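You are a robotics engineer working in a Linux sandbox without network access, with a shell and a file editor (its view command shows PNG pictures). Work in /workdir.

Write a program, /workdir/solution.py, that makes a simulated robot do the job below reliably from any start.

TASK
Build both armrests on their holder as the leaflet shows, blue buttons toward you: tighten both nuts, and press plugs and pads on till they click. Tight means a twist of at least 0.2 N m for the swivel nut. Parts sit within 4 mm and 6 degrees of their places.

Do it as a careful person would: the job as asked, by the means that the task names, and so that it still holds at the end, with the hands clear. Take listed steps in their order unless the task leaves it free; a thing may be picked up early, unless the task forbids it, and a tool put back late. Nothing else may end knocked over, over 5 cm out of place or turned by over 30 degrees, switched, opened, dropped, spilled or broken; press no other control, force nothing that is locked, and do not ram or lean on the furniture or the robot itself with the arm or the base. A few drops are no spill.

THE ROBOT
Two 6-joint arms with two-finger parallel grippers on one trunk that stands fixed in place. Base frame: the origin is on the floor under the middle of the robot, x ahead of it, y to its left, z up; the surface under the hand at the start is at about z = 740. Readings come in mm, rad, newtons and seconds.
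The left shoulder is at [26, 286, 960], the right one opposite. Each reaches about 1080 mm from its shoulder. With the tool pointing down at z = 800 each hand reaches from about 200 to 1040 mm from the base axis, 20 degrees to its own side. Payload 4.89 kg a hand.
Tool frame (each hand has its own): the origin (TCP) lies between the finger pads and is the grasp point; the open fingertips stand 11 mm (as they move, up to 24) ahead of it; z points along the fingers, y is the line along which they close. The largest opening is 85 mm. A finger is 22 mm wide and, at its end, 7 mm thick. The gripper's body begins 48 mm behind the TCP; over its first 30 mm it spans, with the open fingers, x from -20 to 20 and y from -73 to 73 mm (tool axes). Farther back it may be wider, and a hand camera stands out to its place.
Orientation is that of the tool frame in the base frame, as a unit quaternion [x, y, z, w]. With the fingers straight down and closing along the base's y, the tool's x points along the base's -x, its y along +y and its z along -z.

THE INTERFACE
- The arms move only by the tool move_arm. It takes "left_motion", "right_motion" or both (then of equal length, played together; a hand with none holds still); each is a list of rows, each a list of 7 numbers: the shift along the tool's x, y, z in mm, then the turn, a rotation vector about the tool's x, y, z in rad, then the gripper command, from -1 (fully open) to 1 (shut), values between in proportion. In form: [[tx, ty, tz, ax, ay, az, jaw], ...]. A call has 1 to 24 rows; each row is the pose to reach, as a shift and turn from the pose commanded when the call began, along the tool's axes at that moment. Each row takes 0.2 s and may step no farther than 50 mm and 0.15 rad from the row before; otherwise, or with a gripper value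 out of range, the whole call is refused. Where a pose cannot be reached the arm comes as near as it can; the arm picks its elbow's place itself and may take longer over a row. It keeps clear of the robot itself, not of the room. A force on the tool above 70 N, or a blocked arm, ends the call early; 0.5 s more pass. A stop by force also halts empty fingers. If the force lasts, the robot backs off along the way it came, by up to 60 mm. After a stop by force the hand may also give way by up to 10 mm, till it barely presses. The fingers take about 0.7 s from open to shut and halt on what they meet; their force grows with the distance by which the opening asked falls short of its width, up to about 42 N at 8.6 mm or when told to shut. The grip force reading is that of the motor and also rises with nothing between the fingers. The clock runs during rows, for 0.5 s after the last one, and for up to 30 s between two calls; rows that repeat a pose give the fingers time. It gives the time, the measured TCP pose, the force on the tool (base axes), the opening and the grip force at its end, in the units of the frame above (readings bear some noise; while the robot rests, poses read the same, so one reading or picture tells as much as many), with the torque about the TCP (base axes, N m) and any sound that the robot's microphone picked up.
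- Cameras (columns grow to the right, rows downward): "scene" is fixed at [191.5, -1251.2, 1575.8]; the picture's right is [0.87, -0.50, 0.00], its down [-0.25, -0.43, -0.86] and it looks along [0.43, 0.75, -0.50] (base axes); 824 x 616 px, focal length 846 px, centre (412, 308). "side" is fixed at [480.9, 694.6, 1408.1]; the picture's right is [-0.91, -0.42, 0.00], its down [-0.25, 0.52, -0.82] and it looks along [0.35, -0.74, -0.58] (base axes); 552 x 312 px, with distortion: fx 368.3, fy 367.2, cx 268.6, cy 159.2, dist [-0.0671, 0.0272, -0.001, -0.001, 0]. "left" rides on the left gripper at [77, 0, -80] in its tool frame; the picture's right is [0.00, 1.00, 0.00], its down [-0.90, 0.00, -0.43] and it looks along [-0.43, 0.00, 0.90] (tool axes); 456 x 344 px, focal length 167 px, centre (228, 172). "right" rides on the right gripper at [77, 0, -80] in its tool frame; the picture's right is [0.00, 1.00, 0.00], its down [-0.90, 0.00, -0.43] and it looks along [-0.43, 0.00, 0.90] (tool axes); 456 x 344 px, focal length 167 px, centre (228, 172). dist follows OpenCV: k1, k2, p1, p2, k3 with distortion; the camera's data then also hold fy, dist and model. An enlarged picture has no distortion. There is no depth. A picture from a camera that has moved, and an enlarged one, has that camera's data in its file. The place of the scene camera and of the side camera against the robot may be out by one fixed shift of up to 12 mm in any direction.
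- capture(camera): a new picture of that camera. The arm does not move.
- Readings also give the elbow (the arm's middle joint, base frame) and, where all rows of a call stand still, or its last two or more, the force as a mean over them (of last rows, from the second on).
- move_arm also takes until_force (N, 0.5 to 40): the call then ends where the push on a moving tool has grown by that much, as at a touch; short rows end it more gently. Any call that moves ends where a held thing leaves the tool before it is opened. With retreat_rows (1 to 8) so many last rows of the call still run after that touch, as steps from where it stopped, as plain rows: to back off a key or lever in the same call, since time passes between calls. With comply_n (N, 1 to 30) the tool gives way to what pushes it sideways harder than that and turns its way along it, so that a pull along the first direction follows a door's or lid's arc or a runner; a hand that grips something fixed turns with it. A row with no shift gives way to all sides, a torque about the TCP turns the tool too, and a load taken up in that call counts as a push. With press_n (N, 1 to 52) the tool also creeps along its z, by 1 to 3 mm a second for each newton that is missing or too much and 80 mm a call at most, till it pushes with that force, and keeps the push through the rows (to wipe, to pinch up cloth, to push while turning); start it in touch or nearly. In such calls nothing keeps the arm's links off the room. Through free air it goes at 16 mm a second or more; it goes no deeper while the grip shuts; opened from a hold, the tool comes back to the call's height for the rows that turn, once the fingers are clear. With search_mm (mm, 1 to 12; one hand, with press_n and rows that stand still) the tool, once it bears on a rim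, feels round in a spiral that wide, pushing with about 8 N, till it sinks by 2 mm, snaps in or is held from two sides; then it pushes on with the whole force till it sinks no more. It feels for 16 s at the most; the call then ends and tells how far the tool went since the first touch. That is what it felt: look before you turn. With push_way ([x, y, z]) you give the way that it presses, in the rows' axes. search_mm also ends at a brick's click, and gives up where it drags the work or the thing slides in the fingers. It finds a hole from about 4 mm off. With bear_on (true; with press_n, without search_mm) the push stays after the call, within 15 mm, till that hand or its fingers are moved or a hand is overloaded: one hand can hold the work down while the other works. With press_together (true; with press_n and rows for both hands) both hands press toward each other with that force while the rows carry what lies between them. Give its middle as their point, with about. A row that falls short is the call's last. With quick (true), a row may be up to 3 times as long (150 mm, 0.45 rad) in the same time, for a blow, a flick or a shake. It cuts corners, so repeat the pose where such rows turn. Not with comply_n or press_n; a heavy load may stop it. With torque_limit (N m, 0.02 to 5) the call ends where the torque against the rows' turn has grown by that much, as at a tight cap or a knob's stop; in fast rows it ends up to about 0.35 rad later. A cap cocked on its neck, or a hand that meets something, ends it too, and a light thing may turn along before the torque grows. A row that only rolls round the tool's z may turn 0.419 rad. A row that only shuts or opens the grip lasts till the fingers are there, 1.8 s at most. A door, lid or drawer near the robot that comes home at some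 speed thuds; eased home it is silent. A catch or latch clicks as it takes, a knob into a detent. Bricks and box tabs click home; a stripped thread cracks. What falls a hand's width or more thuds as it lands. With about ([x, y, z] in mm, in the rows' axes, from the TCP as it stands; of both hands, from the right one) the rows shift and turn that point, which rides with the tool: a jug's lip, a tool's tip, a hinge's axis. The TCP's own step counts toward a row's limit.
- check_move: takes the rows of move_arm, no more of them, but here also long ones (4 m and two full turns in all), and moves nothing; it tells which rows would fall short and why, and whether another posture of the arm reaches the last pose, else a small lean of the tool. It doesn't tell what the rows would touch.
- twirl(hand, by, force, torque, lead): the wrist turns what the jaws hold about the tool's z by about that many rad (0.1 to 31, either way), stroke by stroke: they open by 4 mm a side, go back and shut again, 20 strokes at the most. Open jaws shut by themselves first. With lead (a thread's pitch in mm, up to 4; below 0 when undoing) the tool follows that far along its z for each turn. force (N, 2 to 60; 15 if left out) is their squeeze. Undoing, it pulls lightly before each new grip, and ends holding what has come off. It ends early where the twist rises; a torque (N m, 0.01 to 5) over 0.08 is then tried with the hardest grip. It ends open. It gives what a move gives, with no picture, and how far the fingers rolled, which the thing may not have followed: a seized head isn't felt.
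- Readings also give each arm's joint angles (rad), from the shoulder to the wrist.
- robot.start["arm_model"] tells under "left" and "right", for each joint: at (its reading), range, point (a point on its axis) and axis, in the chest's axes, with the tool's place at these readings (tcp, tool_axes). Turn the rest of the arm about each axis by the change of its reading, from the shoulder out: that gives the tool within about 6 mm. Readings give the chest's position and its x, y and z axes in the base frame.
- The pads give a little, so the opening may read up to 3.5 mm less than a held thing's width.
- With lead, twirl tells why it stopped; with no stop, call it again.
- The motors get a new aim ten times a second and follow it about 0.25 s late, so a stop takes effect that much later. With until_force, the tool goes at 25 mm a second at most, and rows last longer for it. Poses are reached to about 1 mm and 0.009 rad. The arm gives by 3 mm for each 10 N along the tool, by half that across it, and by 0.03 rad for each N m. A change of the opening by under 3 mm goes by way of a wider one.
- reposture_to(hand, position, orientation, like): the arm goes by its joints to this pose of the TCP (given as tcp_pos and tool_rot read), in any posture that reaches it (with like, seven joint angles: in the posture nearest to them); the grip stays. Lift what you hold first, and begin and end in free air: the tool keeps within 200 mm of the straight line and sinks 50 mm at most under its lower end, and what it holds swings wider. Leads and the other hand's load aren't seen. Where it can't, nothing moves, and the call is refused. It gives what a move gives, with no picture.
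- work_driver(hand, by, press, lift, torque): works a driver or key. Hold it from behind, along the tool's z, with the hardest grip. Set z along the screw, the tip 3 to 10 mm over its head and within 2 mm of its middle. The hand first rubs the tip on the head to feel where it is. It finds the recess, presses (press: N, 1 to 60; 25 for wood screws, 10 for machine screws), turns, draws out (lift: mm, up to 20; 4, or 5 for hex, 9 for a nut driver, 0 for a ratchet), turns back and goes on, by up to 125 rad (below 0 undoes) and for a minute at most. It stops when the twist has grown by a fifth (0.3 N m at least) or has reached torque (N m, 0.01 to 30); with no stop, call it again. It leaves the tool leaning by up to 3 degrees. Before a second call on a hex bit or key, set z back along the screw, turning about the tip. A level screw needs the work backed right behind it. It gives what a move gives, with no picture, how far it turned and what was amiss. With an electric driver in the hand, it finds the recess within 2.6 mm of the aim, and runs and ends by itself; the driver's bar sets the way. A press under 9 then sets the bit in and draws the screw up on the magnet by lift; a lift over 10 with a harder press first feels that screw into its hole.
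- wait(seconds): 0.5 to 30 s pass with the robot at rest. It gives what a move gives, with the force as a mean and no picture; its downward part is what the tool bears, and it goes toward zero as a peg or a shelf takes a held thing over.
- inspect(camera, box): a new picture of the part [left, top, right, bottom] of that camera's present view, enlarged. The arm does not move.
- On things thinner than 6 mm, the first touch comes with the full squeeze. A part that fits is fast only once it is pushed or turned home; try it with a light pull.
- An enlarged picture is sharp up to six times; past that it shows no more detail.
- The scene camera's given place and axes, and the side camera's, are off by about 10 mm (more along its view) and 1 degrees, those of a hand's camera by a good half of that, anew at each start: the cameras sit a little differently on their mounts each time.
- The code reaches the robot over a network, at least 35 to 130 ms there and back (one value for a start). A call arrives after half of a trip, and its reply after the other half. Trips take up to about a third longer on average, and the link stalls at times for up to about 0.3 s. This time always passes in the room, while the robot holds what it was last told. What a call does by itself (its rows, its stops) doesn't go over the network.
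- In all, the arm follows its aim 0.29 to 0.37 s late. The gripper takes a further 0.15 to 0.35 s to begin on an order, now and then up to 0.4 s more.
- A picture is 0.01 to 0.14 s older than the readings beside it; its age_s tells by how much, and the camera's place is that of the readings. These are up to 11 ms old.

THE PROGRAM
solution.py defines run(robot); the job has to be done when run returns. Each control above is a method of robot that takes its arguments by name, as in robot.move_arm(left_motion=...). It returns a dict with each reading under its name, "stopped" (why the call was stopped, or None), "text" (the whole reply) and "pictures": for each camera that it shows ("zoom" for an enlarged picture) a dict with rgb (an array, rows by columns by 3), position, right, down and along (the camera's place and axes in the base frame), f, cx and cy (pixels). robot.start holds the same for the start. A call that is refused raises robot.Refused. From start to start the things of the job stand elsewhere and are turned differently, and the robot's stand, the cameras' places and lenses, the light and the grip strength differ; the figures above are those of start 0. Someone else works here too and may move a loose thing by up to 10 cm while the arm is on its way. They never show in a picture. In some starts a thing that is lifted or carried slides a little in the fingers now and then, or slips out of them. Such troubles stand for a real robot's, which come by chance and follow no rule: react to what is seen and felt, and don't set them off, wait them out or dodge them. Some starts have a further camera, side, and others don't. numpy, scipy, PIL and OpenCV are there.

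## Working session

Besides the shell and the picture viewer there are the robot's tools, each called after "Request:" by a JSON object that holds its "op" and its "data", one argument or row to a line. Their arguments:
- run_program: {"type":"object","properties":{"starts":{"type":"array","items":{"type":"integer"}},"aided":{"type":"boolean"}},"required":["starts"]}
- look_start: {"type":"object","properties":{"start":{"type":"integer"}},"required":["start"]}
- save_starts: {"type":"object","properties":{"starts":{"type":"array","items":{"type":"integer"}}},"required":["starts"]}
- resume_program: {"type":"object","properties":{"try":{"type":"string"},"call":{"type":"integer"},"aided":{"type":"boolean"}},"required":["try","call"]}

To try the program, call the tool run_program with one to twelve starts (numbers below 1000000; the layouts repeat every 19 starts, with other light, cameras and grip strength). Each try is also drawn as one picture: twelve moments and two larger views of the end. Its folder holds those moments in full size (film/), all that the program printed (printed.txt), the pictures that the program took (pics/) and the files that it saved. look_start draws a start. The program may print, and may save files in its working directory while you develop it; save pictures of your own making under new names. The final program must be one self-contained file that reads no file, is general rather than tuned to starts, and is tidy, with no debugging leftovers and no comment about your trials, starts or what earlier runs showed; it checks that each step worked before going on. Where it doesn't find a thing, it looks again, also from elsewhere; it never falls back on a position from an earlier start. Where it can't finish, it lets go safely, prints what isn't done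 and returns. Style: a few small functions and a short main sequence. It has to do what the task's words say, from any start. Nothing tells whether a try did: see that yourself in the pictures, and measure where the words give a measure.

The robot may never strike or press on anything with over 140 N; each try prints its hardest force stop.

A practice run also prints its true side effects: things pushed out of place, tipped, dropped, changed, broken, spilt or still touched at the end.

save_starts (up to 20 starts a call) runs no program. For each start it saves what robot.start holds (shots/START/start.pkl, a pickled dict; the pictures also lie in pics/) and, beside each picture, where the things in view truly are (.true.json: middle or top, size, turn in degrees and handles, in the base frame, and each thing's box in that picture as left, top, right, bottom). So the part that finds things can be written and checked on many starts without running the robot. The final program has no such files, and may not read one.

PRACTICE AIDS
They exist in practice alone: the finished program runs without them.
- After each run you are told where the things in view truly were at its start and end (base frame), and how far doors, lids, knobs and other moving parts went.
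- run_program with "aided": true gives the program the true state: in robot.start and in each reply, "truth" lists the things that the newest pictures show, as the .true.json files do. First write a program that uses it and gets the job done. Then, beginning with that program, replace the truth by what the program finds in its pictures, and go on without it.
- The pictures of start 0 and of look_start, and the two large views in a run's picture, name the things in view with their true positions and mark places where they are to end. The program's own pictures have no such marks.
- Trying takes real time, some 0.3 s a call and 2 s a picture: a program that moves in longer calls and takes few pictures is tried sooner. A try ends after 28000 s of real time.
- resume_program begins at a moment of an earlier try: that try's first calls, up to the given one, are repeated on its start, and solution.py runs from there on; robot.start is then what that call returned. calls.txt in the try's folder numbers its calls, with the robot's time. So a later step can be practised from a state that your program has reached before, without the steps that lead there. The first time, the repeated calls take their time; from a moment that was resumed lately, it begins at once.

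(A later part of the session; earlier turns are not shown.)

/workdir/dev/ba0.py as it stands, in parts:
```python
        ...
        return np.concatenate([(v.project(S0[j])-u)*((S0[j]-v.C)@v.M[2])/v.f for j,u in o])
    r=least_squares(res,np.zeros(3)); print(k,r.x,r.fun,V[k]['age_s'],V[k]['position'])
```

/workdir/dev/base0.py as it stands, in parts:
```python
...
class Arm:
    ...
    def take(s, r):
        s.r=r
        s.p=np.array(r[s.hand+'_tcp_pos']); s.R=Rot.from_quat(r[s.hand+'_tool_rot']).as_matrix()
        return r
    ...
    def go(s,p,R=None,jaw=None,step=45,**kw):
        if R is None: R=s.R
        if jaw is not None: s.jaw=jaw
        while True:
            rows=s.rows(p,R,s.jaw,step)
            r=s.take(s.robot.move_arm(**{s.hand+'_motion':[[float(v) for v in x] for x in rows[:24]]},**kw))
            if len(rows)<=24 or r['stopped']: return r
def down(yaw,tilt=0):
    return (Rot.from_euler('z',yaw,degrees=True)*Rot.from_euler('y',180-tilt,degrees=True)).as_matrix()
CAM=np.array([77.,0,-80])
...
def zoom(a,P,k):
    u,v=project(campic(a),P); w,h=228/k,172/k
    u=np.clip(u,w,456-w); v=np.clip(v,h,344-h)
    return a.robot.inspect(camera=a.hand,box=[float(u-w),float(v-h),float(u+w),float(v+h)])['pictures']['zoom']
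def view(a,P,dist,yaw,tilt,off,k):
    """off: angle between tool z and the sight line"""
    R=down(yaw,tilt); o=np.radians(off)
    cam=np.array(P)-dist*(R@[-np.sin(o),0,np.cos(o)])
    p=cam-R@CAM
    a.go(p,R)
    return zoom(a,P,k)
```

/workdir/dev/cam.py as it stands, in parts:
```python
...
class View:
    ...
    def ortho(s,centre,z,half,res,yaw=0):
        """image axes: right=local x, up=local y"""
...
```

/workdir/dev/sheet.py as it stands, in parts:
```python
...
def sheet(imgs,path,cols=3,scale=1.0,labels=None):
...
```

View /workdir/pics/a.png

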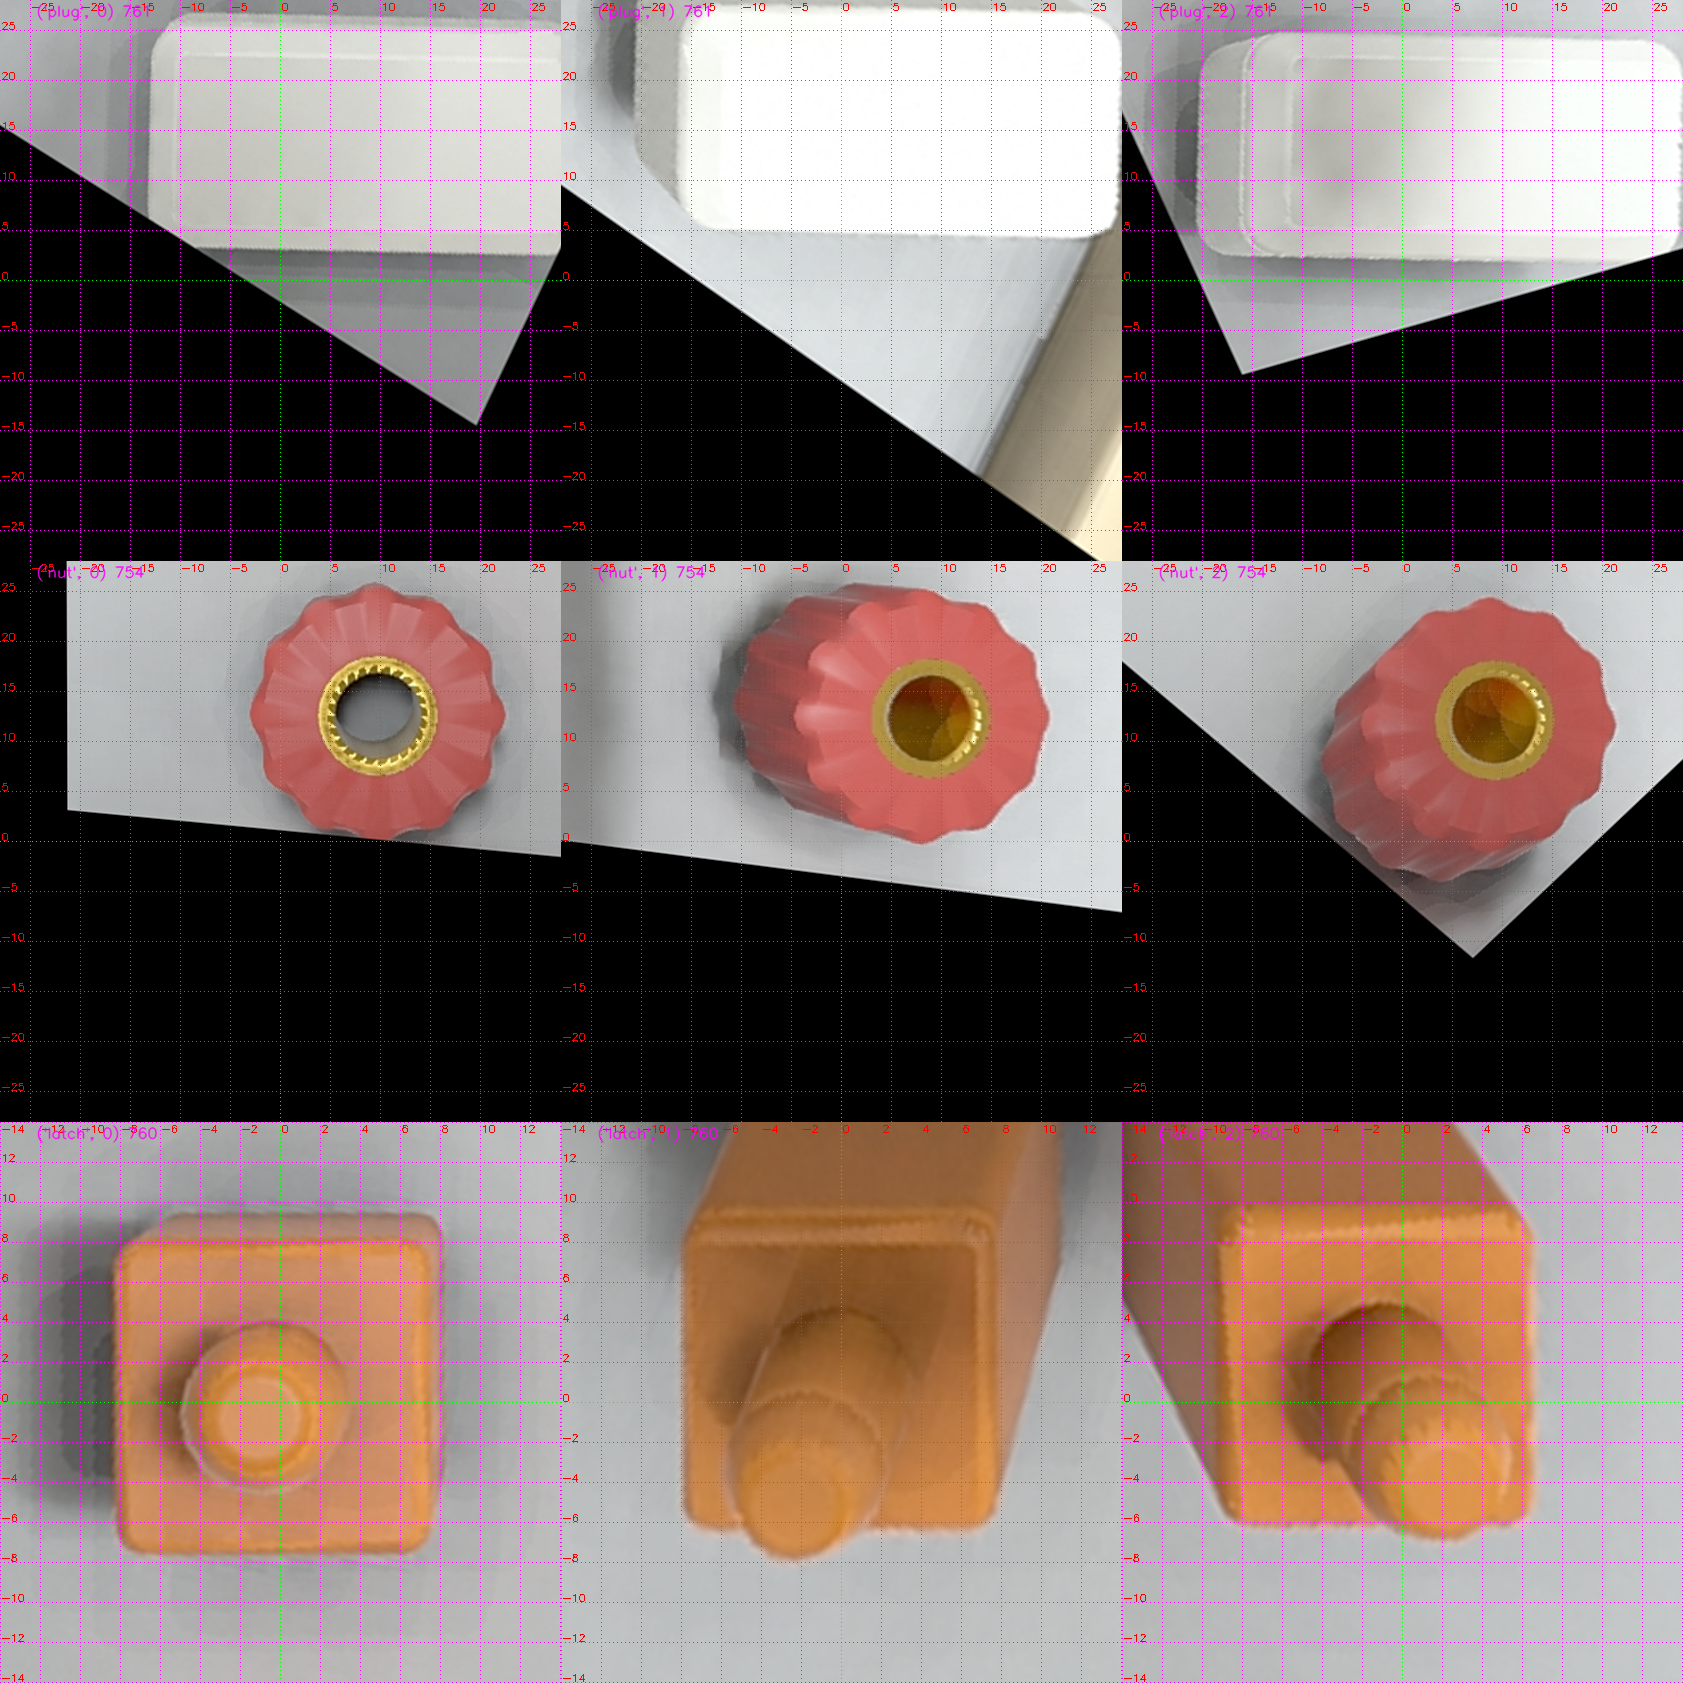

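View /workdir/pics/b.png

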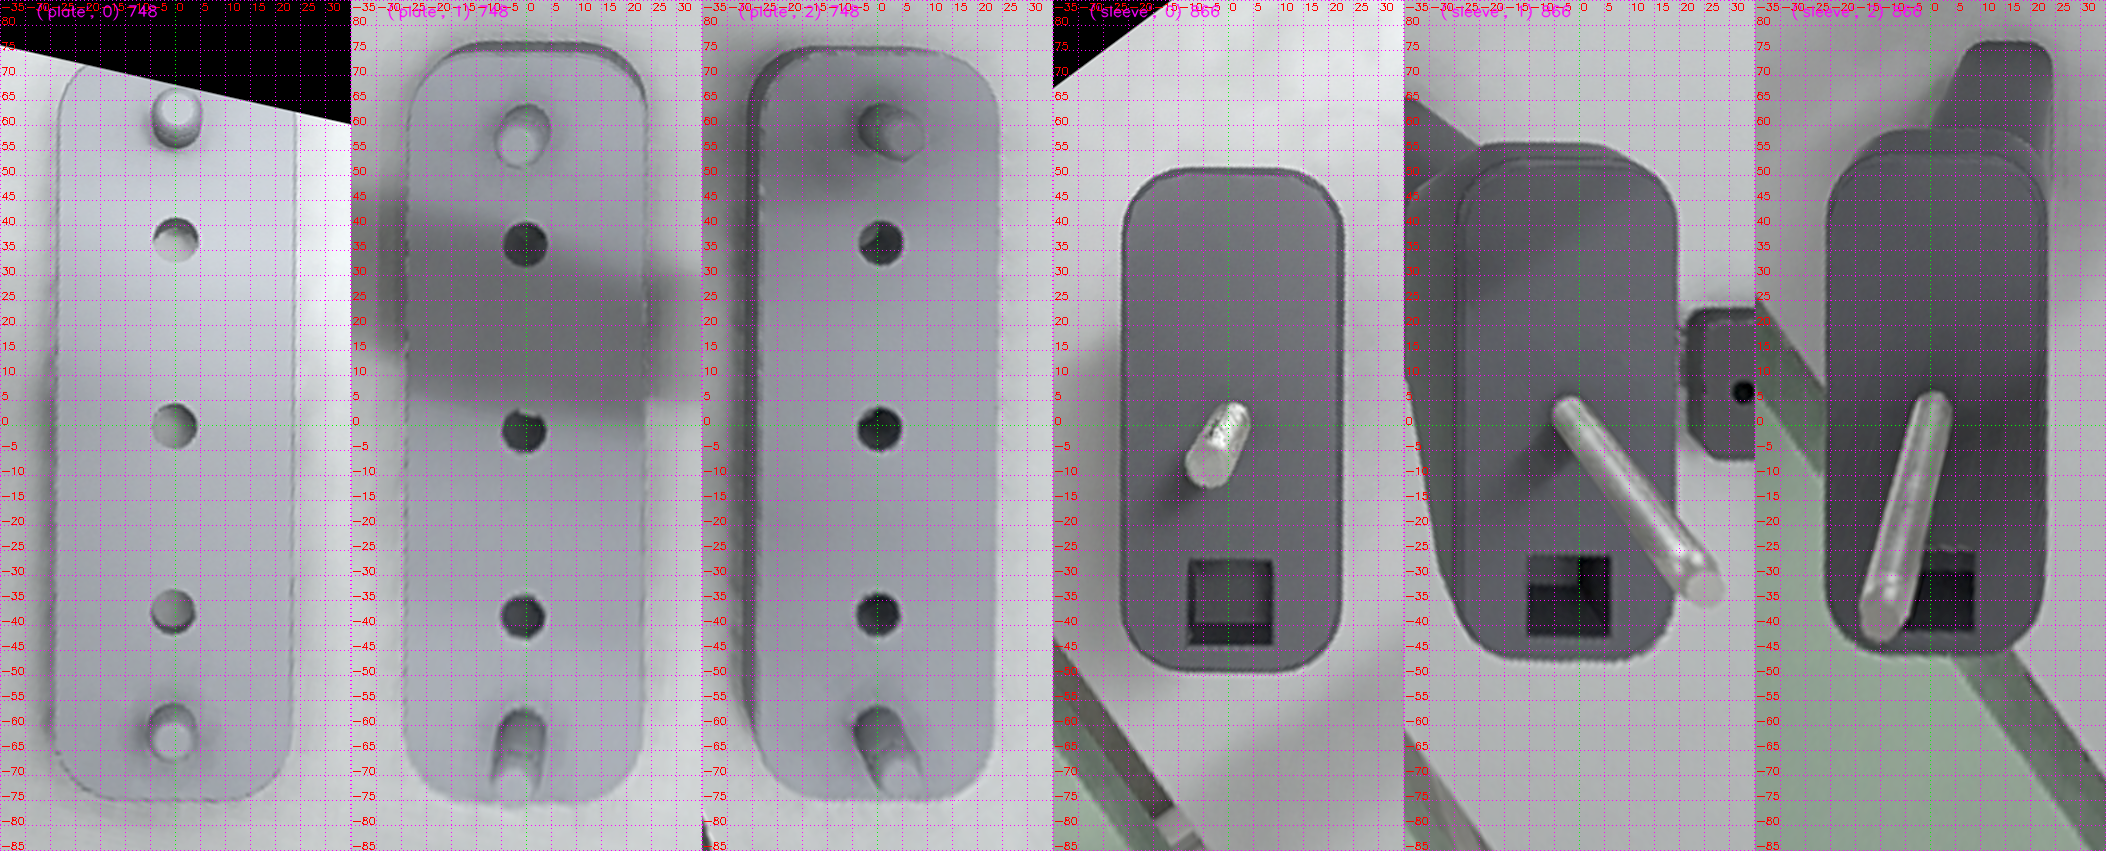

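View /workdir/pics/c.png

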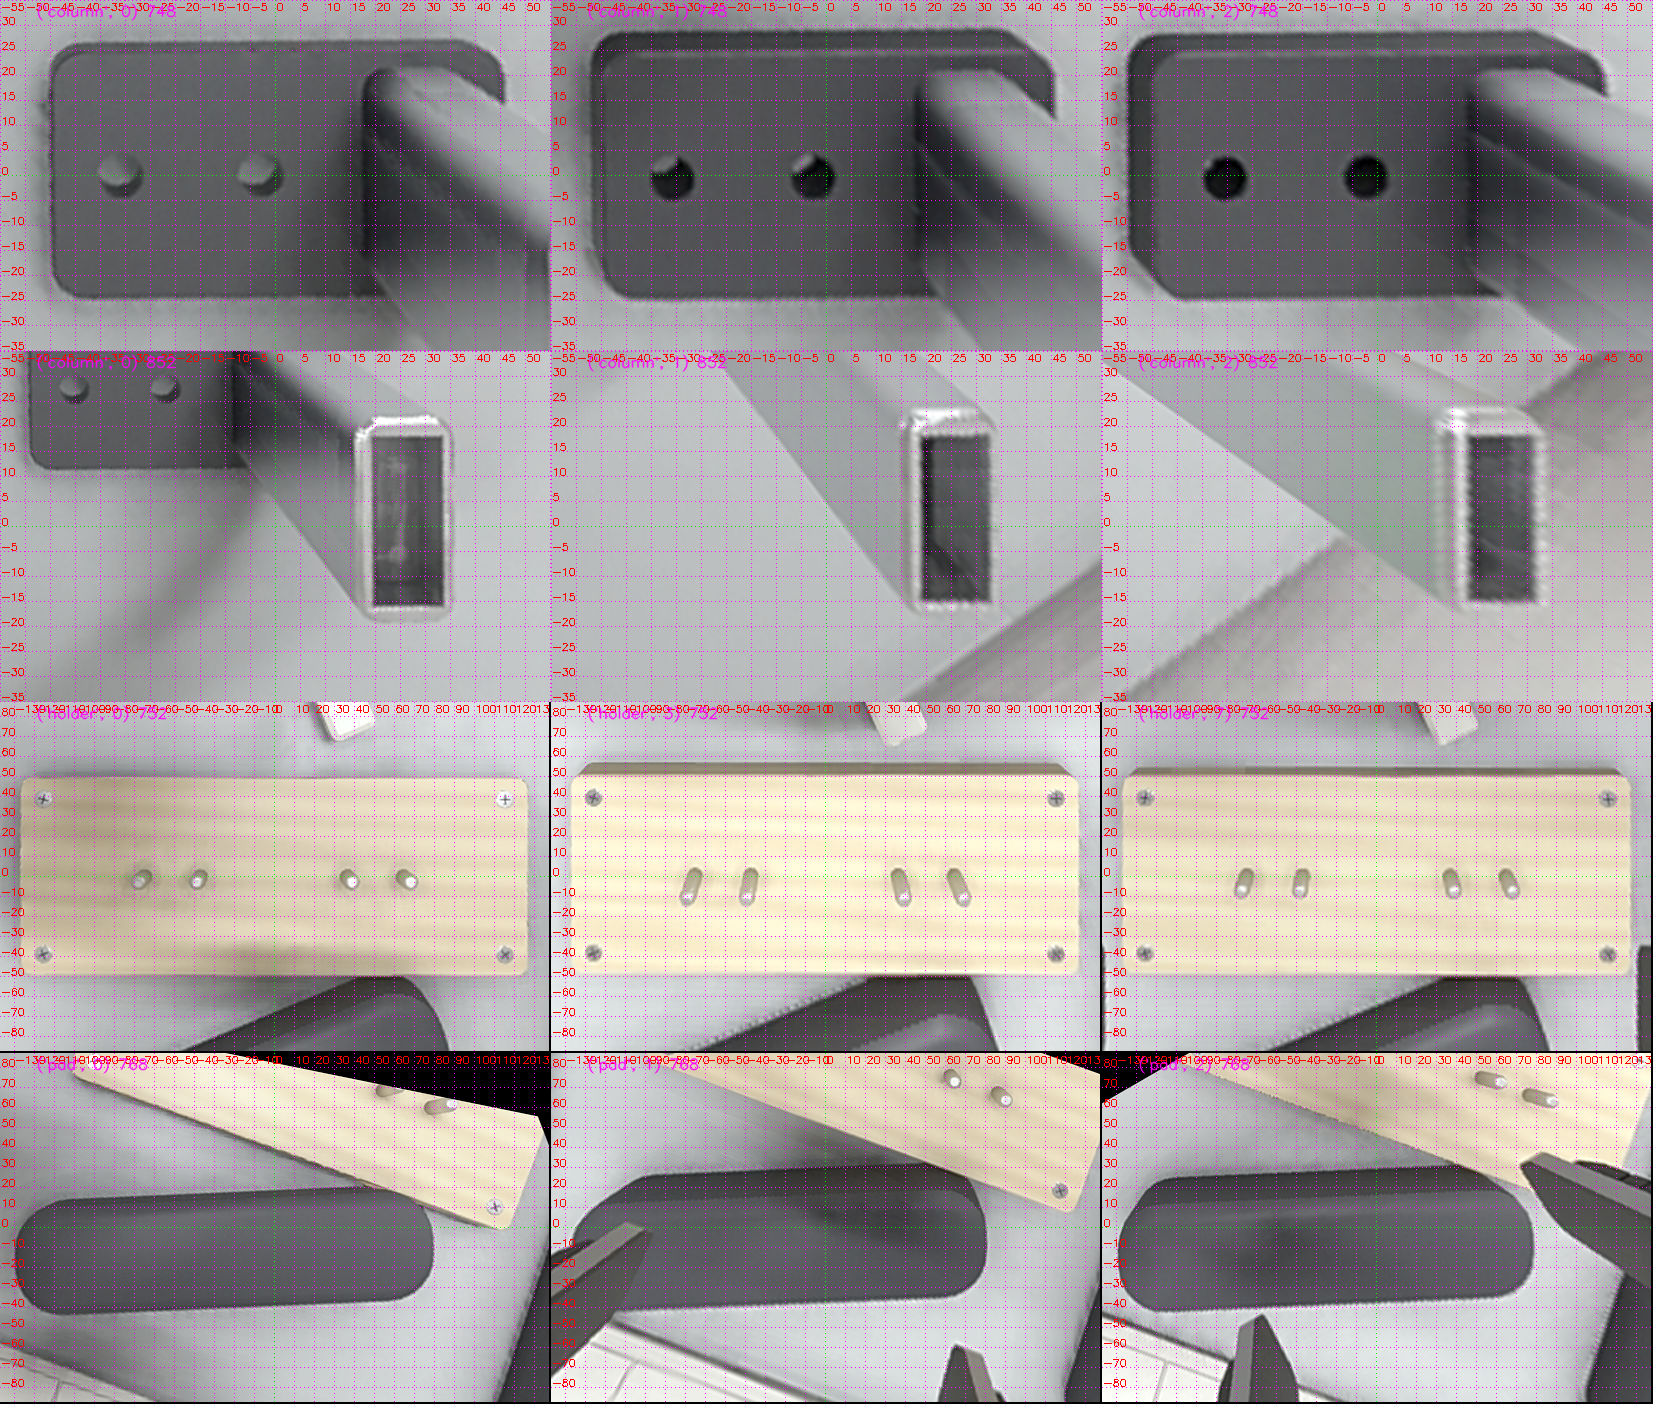

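```bash
cd /workdir; cat > dev/lay.py <<'EOF'
import sys; sys.path.insert(0,'/workdir/dev')
import pickle; from sheet import sheet; from cam import *
ims=[]
for i in range(19):
    s=pickle.load(open(f'/workdir/shots/{i}/start.pkl','rb'))
    out=[]
    for cam in ('scene','side'):
        v=View(s['pictures'][cam])
        o=v.ortho((800,-80),748,(700,500),2.5,-90)
        hsv=cv2.cvtColor(o,cv2.COLOR_RGB2HSV)
        m=((hsv[...,0]>12)&(hsv[...,0]<30)&(hsv[...,1]>55)&(hsv[...,1]<150)&(hsv[...,2]>110)).astype(np.uint8)
        m=cv2.morphologyEx(m,cv2.MORPH_OPEN,np.ones((7,7)))
        cs,_=cv2.findContours(m,0,1)
        if cs:
            (cx,cy),(w,h),a=cv2.minAreaRect(max(cs,key=cv2.contourArea))
            out.append((round(800+500-cy*2.5),round(-80+700-cx*2.5),round(w*2.5),round(h*2.5),round(a)))
        if cam=='scene':
            for hy in (420,-420):
                cv2.circle(o,(int((620-hy)/2.5),int((1300-60)/2.5)),int(920/2.5),(255,0,0),1)
            ims.append(o)
    print(i,out)
sheet(ims,'/workdir/pics/a.png',4,0.85,list(range(19)))
EOF
python3 dev/lay.py
```

```text
0 [(820, -117, 265, 104, 1), (804, -174, 257, 102, 0)]
1 [(804, 22, 98, 245, 90), (805, -71, 100, 148, 90)]
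2 [(742, -158, 95, 250, 90), (761, -184, 62, 182, 90)]
3 [(841, -4, 102, 252, 90), (844, 2, 98, 255, 90)]
4 [(756, 4, 92, 248, 90), (760, 4, 85, 98, 90)]
5 [(790, -34, 105, 258, 90)]
6 [(754, -31, 98, 258, 90)]
7 [(751, 66, 98, 252, 90), (751, 34, 257, 102, 0)]
8 [(745, -16, 90, 158, 90), (786, -138, 18, 20, 90)]
9 [(746, -111, 98, 258, 90), (741, -171, 152, 110, 1)]
10 [(781, -41, 18, 42, 90), (739, 51, 92, 238, 90)]
11 [(881, -40, 102, 260, 90)]
12 [(820, 4, 100, 258, 90), (850, -8, 105, 255, 90)]
13 [(806, -16, 249, 99, 1), (795, -71, 100, 108, 90)]
14 [(794, 31, 98, 248, 90), (811, 30, 250, 97, 0)]
15 [(816, -38, 102, 265, 90), (795, -51, 95, 248, 90)]
16 [(822, -46, 264, 109, 1), (805, -62, 90, 240, 90)]
17 [(772, 16, 40, 38, 90), (760, -56, 105, 258, 90)]
18 [(735, -134, 95, 248, 90), (749, -146, 242, 87, 0)]
```

View /workdir/pics/a.png

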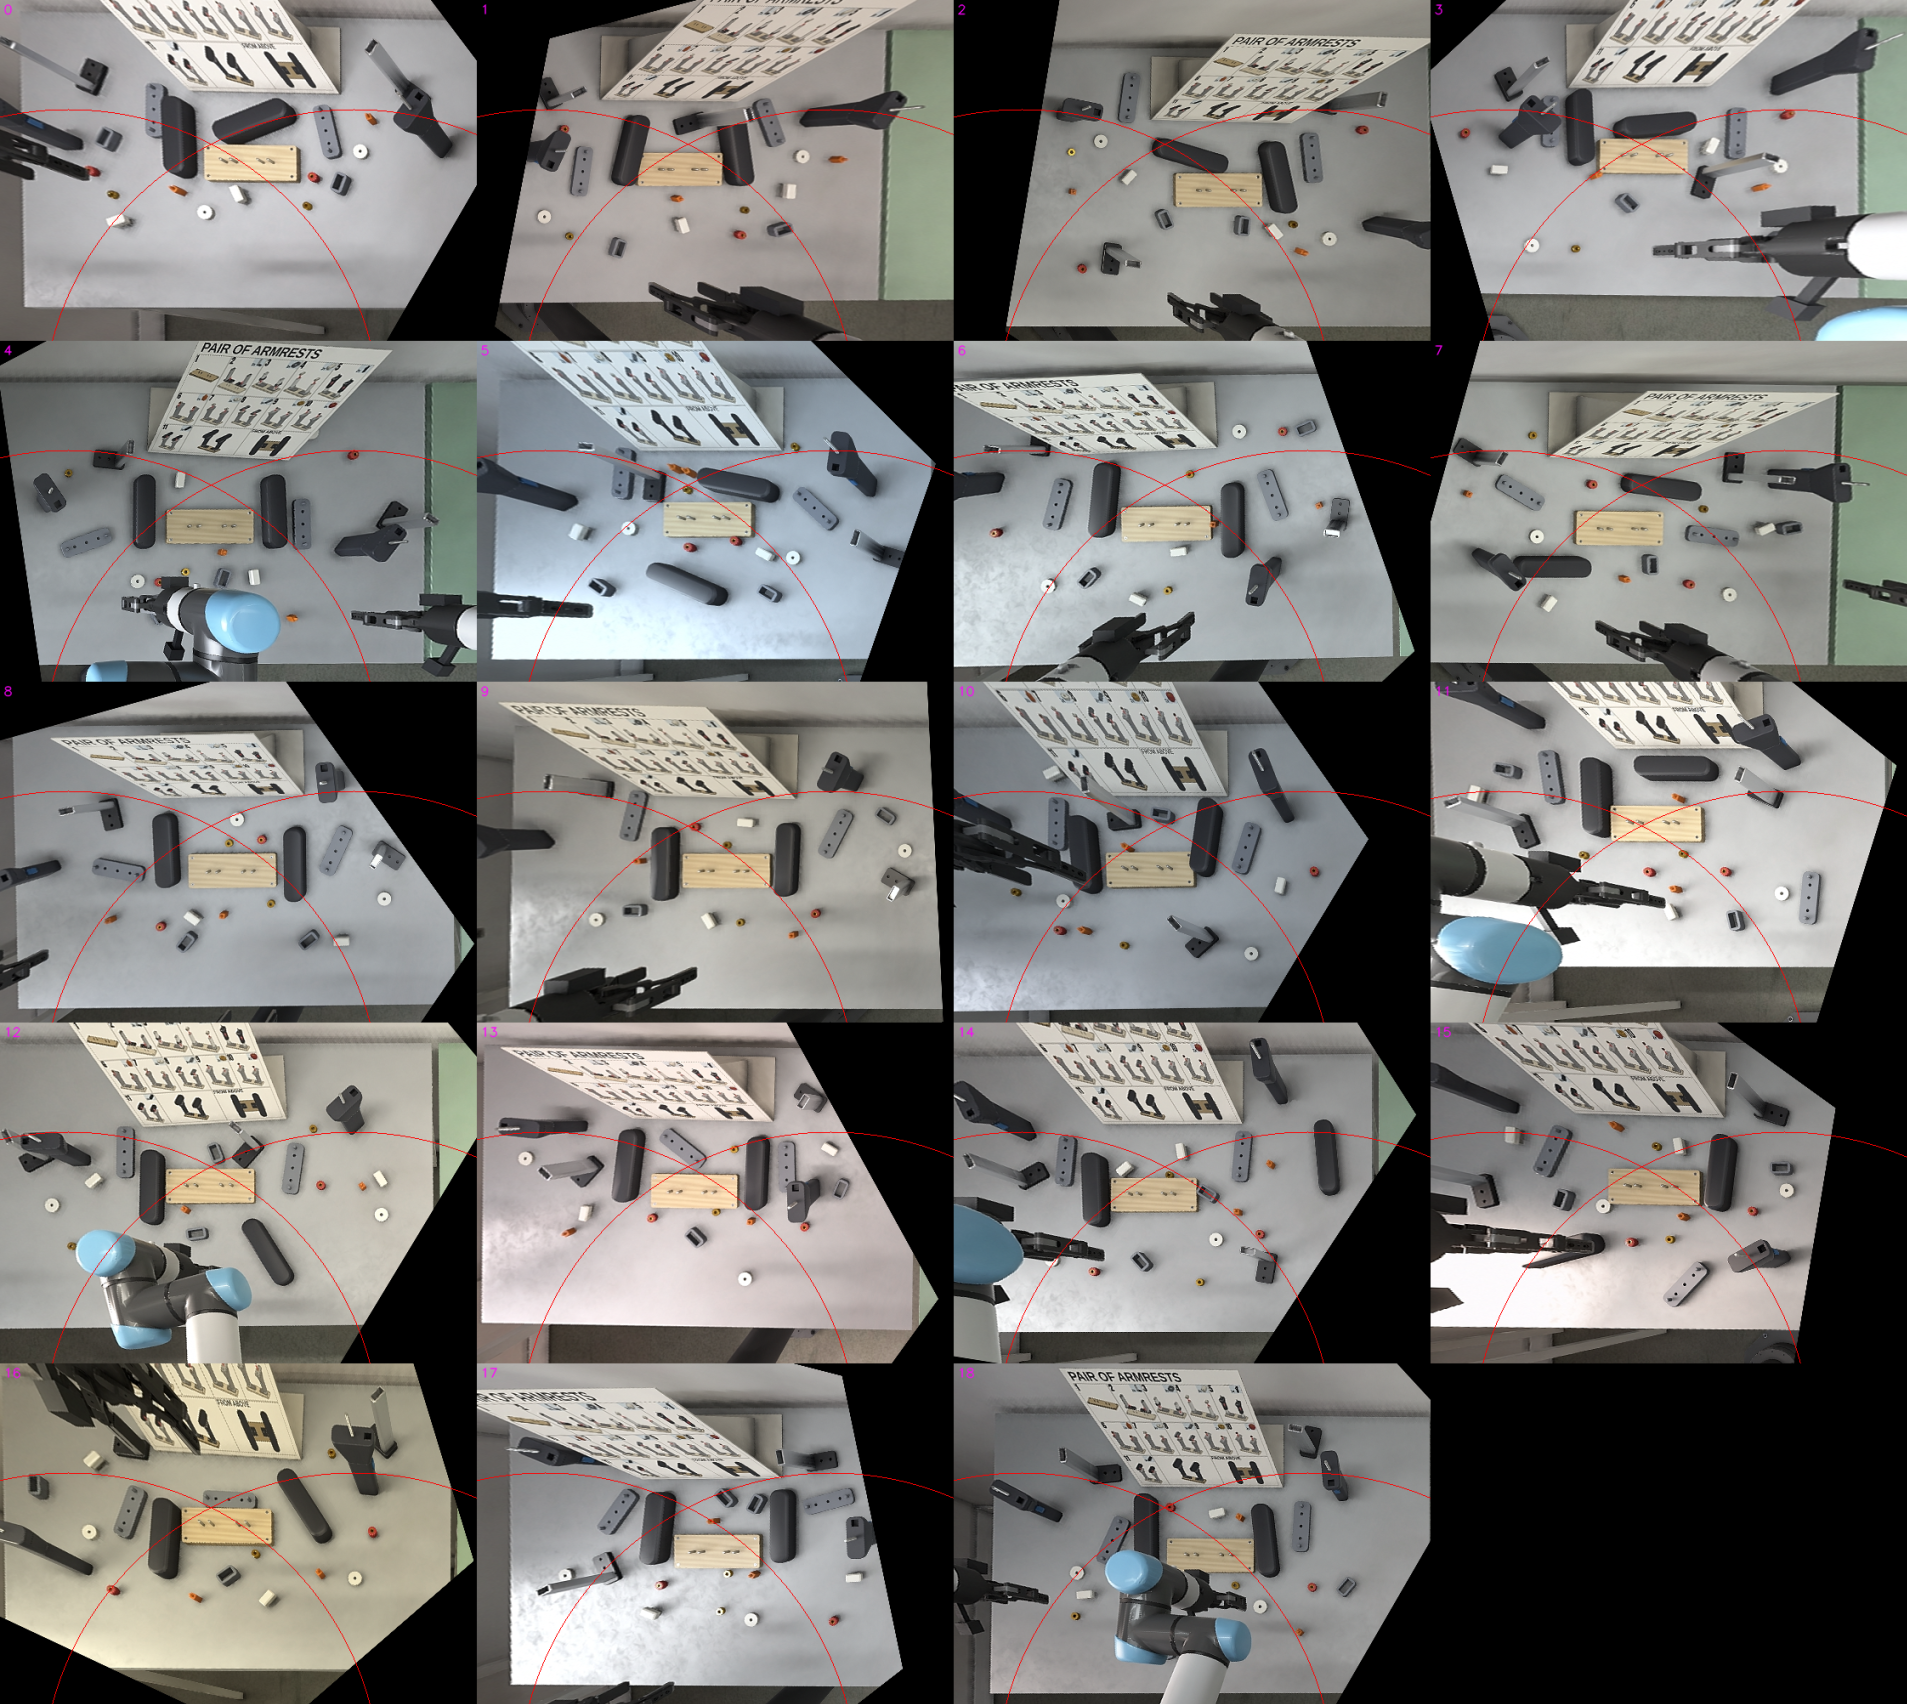

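```bash
cd /workdir; cat > dev/vis.py <<'EOF'
import numpy as np, cv2
from scipy.spatial.transform import Rotation
from scipy.optimize import least_squares
np.set_printoptions(precision=2,suppress=True,linewidth=170)

def pose(x=0., y=0., z=0., yaw=0., pitch=0., roll=0.):
    T = np.eye(4)
    T[:3, :3] = Rotation.from_euler("ZYX", [yaw, pitch, roll], degrees=True).as_matrix()
    T[:3, 3] = x, y, z
    return T
def apply(T, P):
    return P @ T[:3, :3].T + T[:3, 3]
def unit(v):
    return v / (np.linalg.norm(v, axis=-1, keepdims=True) + 1e-9)
inv=np.linalg.inv

def ring(z, length, width=None, radius=None, x=0., y=0.):
    """closed rounded rectangle, 28 corners"""
    width = width or length
    radius = width / 2 if radius is None else radius
    a = np.radians(np.repeat([0, 90, 180, 270], 7) + np.tile(np.linspace(0.5, 89.5, 7), 4))
    c, s = np.cos(a), np.sin(a)
    return np.c_[x + np.sign(c) * (length / 2 - radius) + radius * c,
                 y + np.sign(s) * (width / 2 - radius) + radius * s, np.full(28, z)]

def block(z0, z1, length, width=None, radius=None, x=0., y=0., bevel=0.):
    width = width or length
    radius = width / 2 if radius is None else radius
    rings = [ring(z, length, width, radius, x, y) for z in (z0, z1 - bevel)]
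    if bevel:
        rings.append(ring(z1, length - 2 * bevel, width - 2 * bevel, max(radius - bevel, 0.3), x, y))
    return rings

class Solid:
    def __init__(self, rings):
        self.V = V = np.array(rings)
        self.W = W = np.roll(V, -1, 1)
        side = unit(np.cross(W[:-1] - V[:-1] + W[1:] - V[1:], V[1:] - V[:-1]))
        cap = np.tile([0, 0, 1.], (1, 28, 1))
        self.N = np.concatenate([-cap, side, cap])
        self.D = (self.N * np.concatenate([V[:1], V[:-1], V[-1:]])).sum(-1)
    def edges(self, eye):
        front = self.N @ eye > self.D
        across = front[:-1] != front[1:]
        across[-1] |= front[-1]
        upright = front[1:-1] != np.roll(front[1:-1], 1, 1)
        return (np.r_[self.V[across], self.V[:-1][upright]], np.r_[self.W[across], self.V[1:][upright]])
    def hides(self, eye, P):
        N, D = self.N.reshape(-1, 3)[27:-27], self.D.ravel()[27:-27]
        out, rate = P @ N.T - D + 0.3, (eye - P) @ N.T
        t = -out / np.where(np.abs(rate) < 1e-9, 1e-9, rate)
        return np.where(rate < 0, t, 0).max(1).clip(0) < np.where(rate >= 0, t, 1).min(1)

class Shape:
    def __init__(self, solids, marks=()):
        self.solids, self.marks = [Solid(s) for s in solids], list(marks)
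    def edges(self, eye, step):
        groups = [(s, *s.edges(eye)) for s in self.solids]
        groups += [(None, m, np.roll(m, -1, 0)) for m in self.marks if eye[2] > m[0, 2]]
        out = []
        for own, A, B in groups:
            L = np.linalg.norm(B - A, axis=1)
            ends = np.cumsum(L)
            at = np.arange(step / 2, ends[-1], step if own else step / 2)
            i = np.searchsorted(ends, at)
            tangent = unit(B - A)[i]
            P = B[i] - tangent * (ends[i] - at)[:, None]
            seen = np.ones(len(P), bool)
            for s in self.solids:
                if s is not own:
                    seen &= ~s.hides(eye, P)
            out.append(np.c_[P, tangent][seen])
        out = np.concatenate(out)
        return out[:, :3], out[:, 3:]

class View:
    def __init__(self, pic, mount=np.eye(4)):
        self.given = np.eye(4)
        self.given[:3, :3] = Rotation.from_matrix(np.array([pic["right"], pic["down"], pic["along"]]).T).as_matrix()
        self.given[:3, 3] = pic["position"]
        self.T = self.given @ mount
        self.f, self.centre, self.rgb = pic["f"], np.array([pic["cx"], pic["cy"]]) - 0.5, pic["rgb"]
        g = cv2.GaussianBlur(np.log(self.rgb.astype(np.float32) + 30), (0, 0), 0.8)
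        Z = ((cv2.Scharr(g, -1, 1, 0) + 1j * cv2.Scharr(g, -1, 0, 1)) ** 2).mean(-1) / 1024
        Z = Z / (np.abs(Z) + 0.02 ** 2) ** 0.8
        Z = np.dstack([Z.real, Z.imag]).astype(np.float32)
        self.field = 2.5*(Z - cv2.GaussianBlur(Z, (0, 0), 3))
    def project(self, P, T=np.eye(4)):
        q = apply(inv(self.T) @ T, P)
        return self.centre + self.f * q[..., :2] / np.maximum(q[..., 2:], 1)
    def outline(self, shape, T, step=None):
        eye = (inv(T) @ self.T)[:3, 3]
        P, t = shape.edges(eye, step or max(3*np.linalg.norm(eye)/self.f,0.8))
        uv = self.project(P, T)
        d = unit(self.project(P + 0.1 * t, T) - uv)
        keep = (uv > 3).all(1) & (uv < np.array(self.rgb.shape[1::-1]) - 4).all(1)
        return P[keep], uv[keep], d[keep] @ [[0, 1], [-1, 0]]
    def strength(self, uv, n, field=None):
        field = self.field if field is None else field
        z = cv2.remap(field, uv.astype(np.float32), None, cv2.INTER_LINEAR)
        return z[..., 0] * (n[:, 0] ** 2 - n[:, 1] ** 2) + z[..., 1] * 2 * n[:, 0] * n[:, 1]
    def match(self, shape, T, reach):
        P, uv, n = self.outline(shape, T)
        s = np.arange(-reach-1, reach + 1.01, 0.25)
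        e = self.strength(uv + s[:, None, None] * n, n)
        peak = np.zeros_like(e, bool)
        peak[1:-1] = (e[1:-1] > e[:-2]) & (e[1:-1] >= e[2:])
        v = e * peak * np.exp(-0.5 * (s / reach) ** 2)[:, None]
        k = v.argmax(0)
        return P, uv + s[k, None] * n, n, v.max(0).clip(0, 1)

def nudge(x):
    return pose(*x)

def refine(x, sigma, shape, scene, reaches=(6, 4, 2.5, 1.5)):
    """scene(x) -> [(view, T)]"""
    x, sigma = np.array(x, float), np.array(sigma, float)
    free = sigma > 0
    for reach in reaches:
        found = [v.match(shape, T, reach) for v, T in scene(x)]
        def misfit(p):
            x[free] = p
            r = [((v.project(P, T) - uv) * n).sum(1) for (v, T), (P, uv, n, w) in zip(scene(x), found)]
            r = np.concatenate(r)
            w = np.concatenate([f[3] for f in found])
            return np.r_[np.sqrt(w) * r / np.sqrt(np.sqrt(1 + (r / (0.3 * reach)) ** 2)), p / sigma[free]]
        sol = least_squares(misfit, x[free], max_nfev=6, diff_step=None)
        x[free] = sol.x
    score = np.concatenate([f[3] for f in found]).mean()
    return x, score

def draw(view, shape, T, scale=2, colour=(0,255,0), im=None):
    if im is None: im = cv2.resize(view.rgb, None, fx=scale, fy=scale, interpolation=cv2.INTER_CUBIC)
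    P, uv, n = view.outline(shape, T)
    for u in (uv + 0.5) * scale - 0.5:
        cv2.circle(im, (int(u[0] * 16), int(u[1] * 16)), 10, colour, -1, cv2.LINE_AA, 4)
    return im
EOF
cat > dev/cal0.py <<'EOF'
import sys; sys.path.insert(0,'/workdir/dev')
import pickle,time; from sheet import sheet; from vis import *
V=pickle.load(open('/workdir/runs/005_start0/views.pkl','rb'))
def holder(L=100,W=254,sx=39,sy=116,sd=8.6,h=12,b=1):
    return Shape([block(0,h,L,W,7,bevel=b)]+[block(h,h+16,8,y=y,bevel=2) for y in (-66,-38,38,66)],[ring(h,sd,x=x,y=y) for x in (-sx,sx) for y in (-sy,sy)])
if __name__=='__main__':
    views=[View(V['holder',i]) for i in range(8)]
    H=pose(800.4,-160.1,740)
    m0=pose(-1.78,3,-.28,.4,.9,-.28)
    def scene(x):
        M=m0@pose(*x[6:])
        for v in views: v.T=v.given@M
        return [(v,H@pose(*x[:6])) for v in views]
    t=time.time()
    sh=holder()
    x,s=refine(np.zeros(12),[10,10,10,3,0,0]+[10]*6,sh,scene); print(x,s,time.time()-t)
    sheet([draw(v,sh,T) for v,T in scene(x)][:4],'/workdir/pics/a.png',2)
    for v,T in scene(x):
        y,s=refine(np.zeros(6),[10,10,10,3,0,0],sh,lambda y:[(v,T@pose(*y))]); print(y,s)
EOF
python3 dev/cal0.py
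```

```text
[-0.35 -0.17 -0.99  0.21  0.    0.    1.99 -0.6   0.87 -0.36 -0.31 -0.02] 0.4778539570133309 0.6439852714538574
[ 0.16 -0.27  0.11 -0.05  0.    0.  ] 0.47400415690485315
[-0.19 -0.37  0.84 -0.1   0.    0.  ] 0.46522206944754035
[-0.07 -0.06 -0.04  0.09  0.    0.  ] 0.4792631670539522
[-0.29 -0.3   0.44 -0.01  0.    0.  ] 0.53140808181072
[-0.09  0.32 -0.24  0.01  0.    0.  ] 0.4763147591611737
[ 0.02 -1.09 -1.98  0.    0.    0.  ] 0.4511352690494827
[ 0.15  0.08 -0.26  0.08  0.    0.  ] 0.47367946250854
[-0.86  0.29  0.91  0.07  0.    0.  ] 0.5332412128372728
```

View /workdir/pics/a.png

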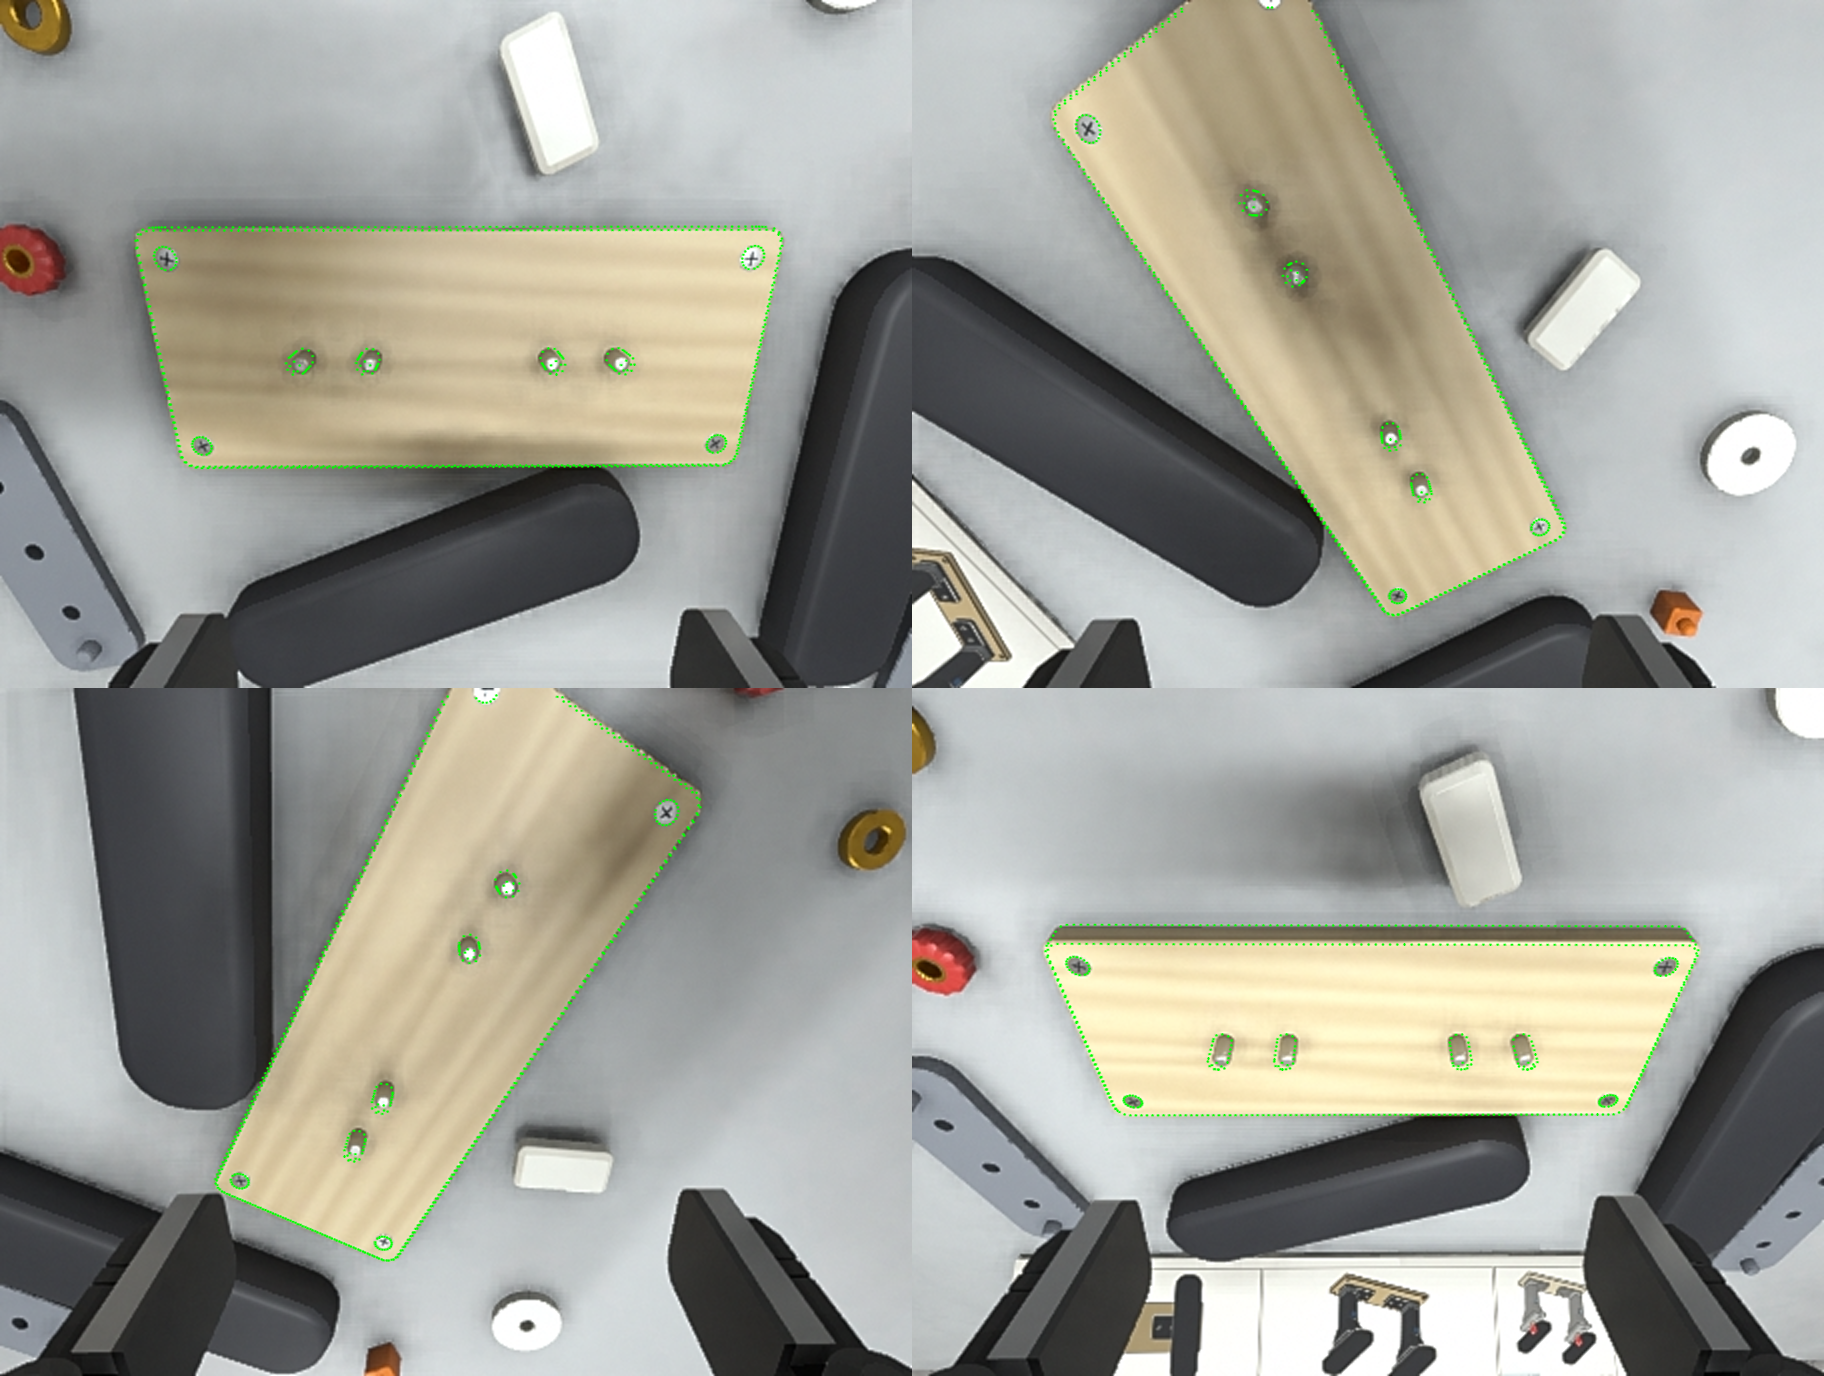

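```bash
cd /workdir; cat dev/base0.py > solution.py; cat >> solution.py <<'EOF'
def view2(a,P,dist,yaw,tilt,off,k):
    R=down(yaw,tilt); o=np.radians(off)
    cam=np.array(P)-dist*(R@[-np.sin(o),0,np.cos(o)])
    a.go(cam-R@CAM,R); p0=a.p
    a.take(a.robot.wait(seconds=0.5)); print(P,yaw,tilt,off,a.p-p0,a.p-(cam-R@CAM))
    return zoom(a,P,k)
def run(robot):
    a=Arm(robot,'right'); b=Arm(robot,'left')
    out={}
    H=[800,-160,752]
    for i,(yaw,tilt,off,d) in enumerate([(0,0,10,260),(60,0,10,260),(120,0,20,260),(0,20,20,260),(-60,0,20,260),(-120,0,10,260),(-60,-15,0,260),(0,0,30,330),(0,-10,40,260),(0,25,-5,260)]):
        out['holder',i]=view2(a,H,d,yaw,tilt,off,1.6)
        if i==9:
            out['holder','raw']=robot.capture(camera='right')['pictures']['right']
            out['holder','z4']=zoom(a,[800,-108,752],4)
    for name,P,k in [('pegs',[800,-108,758],5),('plug',[708,-128,752],4),('spacer',[682,-310,746],6),('nut',[762,-333,748],6),('collar',[744,-409,750],3.5),('disc',[839,-464,746],4.5),('plate',[895,-370,750],1.8),('latch',[929,-498,755],5),('pad',[910,-180,760],1.3)]:
        for i,(yaw,tilt,off) in enumerate([(0,0,0),(0,0,28),(0,35,35)]):
            out[name,i]=view2(a,P,190,yaw,tilt,off,k)
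    a.go([750,-450,1000],down(0))
    for i,(yaw,tilt,off,d) in enumerate([(0,0,0,220),(0,0,28,220),(-40,35,28,260)]):
        out['sleeve',i]=view2(a,[856,-697,850],d,yaw,tilt,off,2)
    a.go([700,-450,1000],down(0))
    out['sleeve',3]=view2(a,[856,-697,820],300,-75,50,25,2.2)
    out['column',0]=view2(a,[1006,-614,800],300,-35,50,25,3)
    a.go([850,-560,1000],down(0))
    out['column',1]=view2(a,[1020,-595,800],260,0,25,0,2.2)
    a.go([650,-200,1050],down(0))
    out['leaflet',0]=view2(a,[1080,-160,860],420,0,25,25,1.3)
    out['leaflet',1]=view2(a,[1080,-160,860],520,35,25,25,1.5)
    # look at the left hand
    a.go([560,-200,1050],down(0))
    b.go([600,150,950],down(0))
    out['hand',0]=view2(a,[600,150,1050],380,90,65,25,1.2); out['handpose',0]=(b.p,b.R)
    b.go([600,150,950],down(90),jaw=0.5)
    out['hand',1]=zoom(a,[600,150,1050],1.2); out['handpose',1]=(b.p,b.R)
    b.go([600,150,950],down(90),jaw=-1); robot.wait(seconds=1)
    out['hand',2]=zoom(a,[600,150,1000],2); out['handpose',2]=(b.p,b.R)
    pickle.dump(out,open('views.pkl','wb'))
EOF
```

```text
(no output)
```

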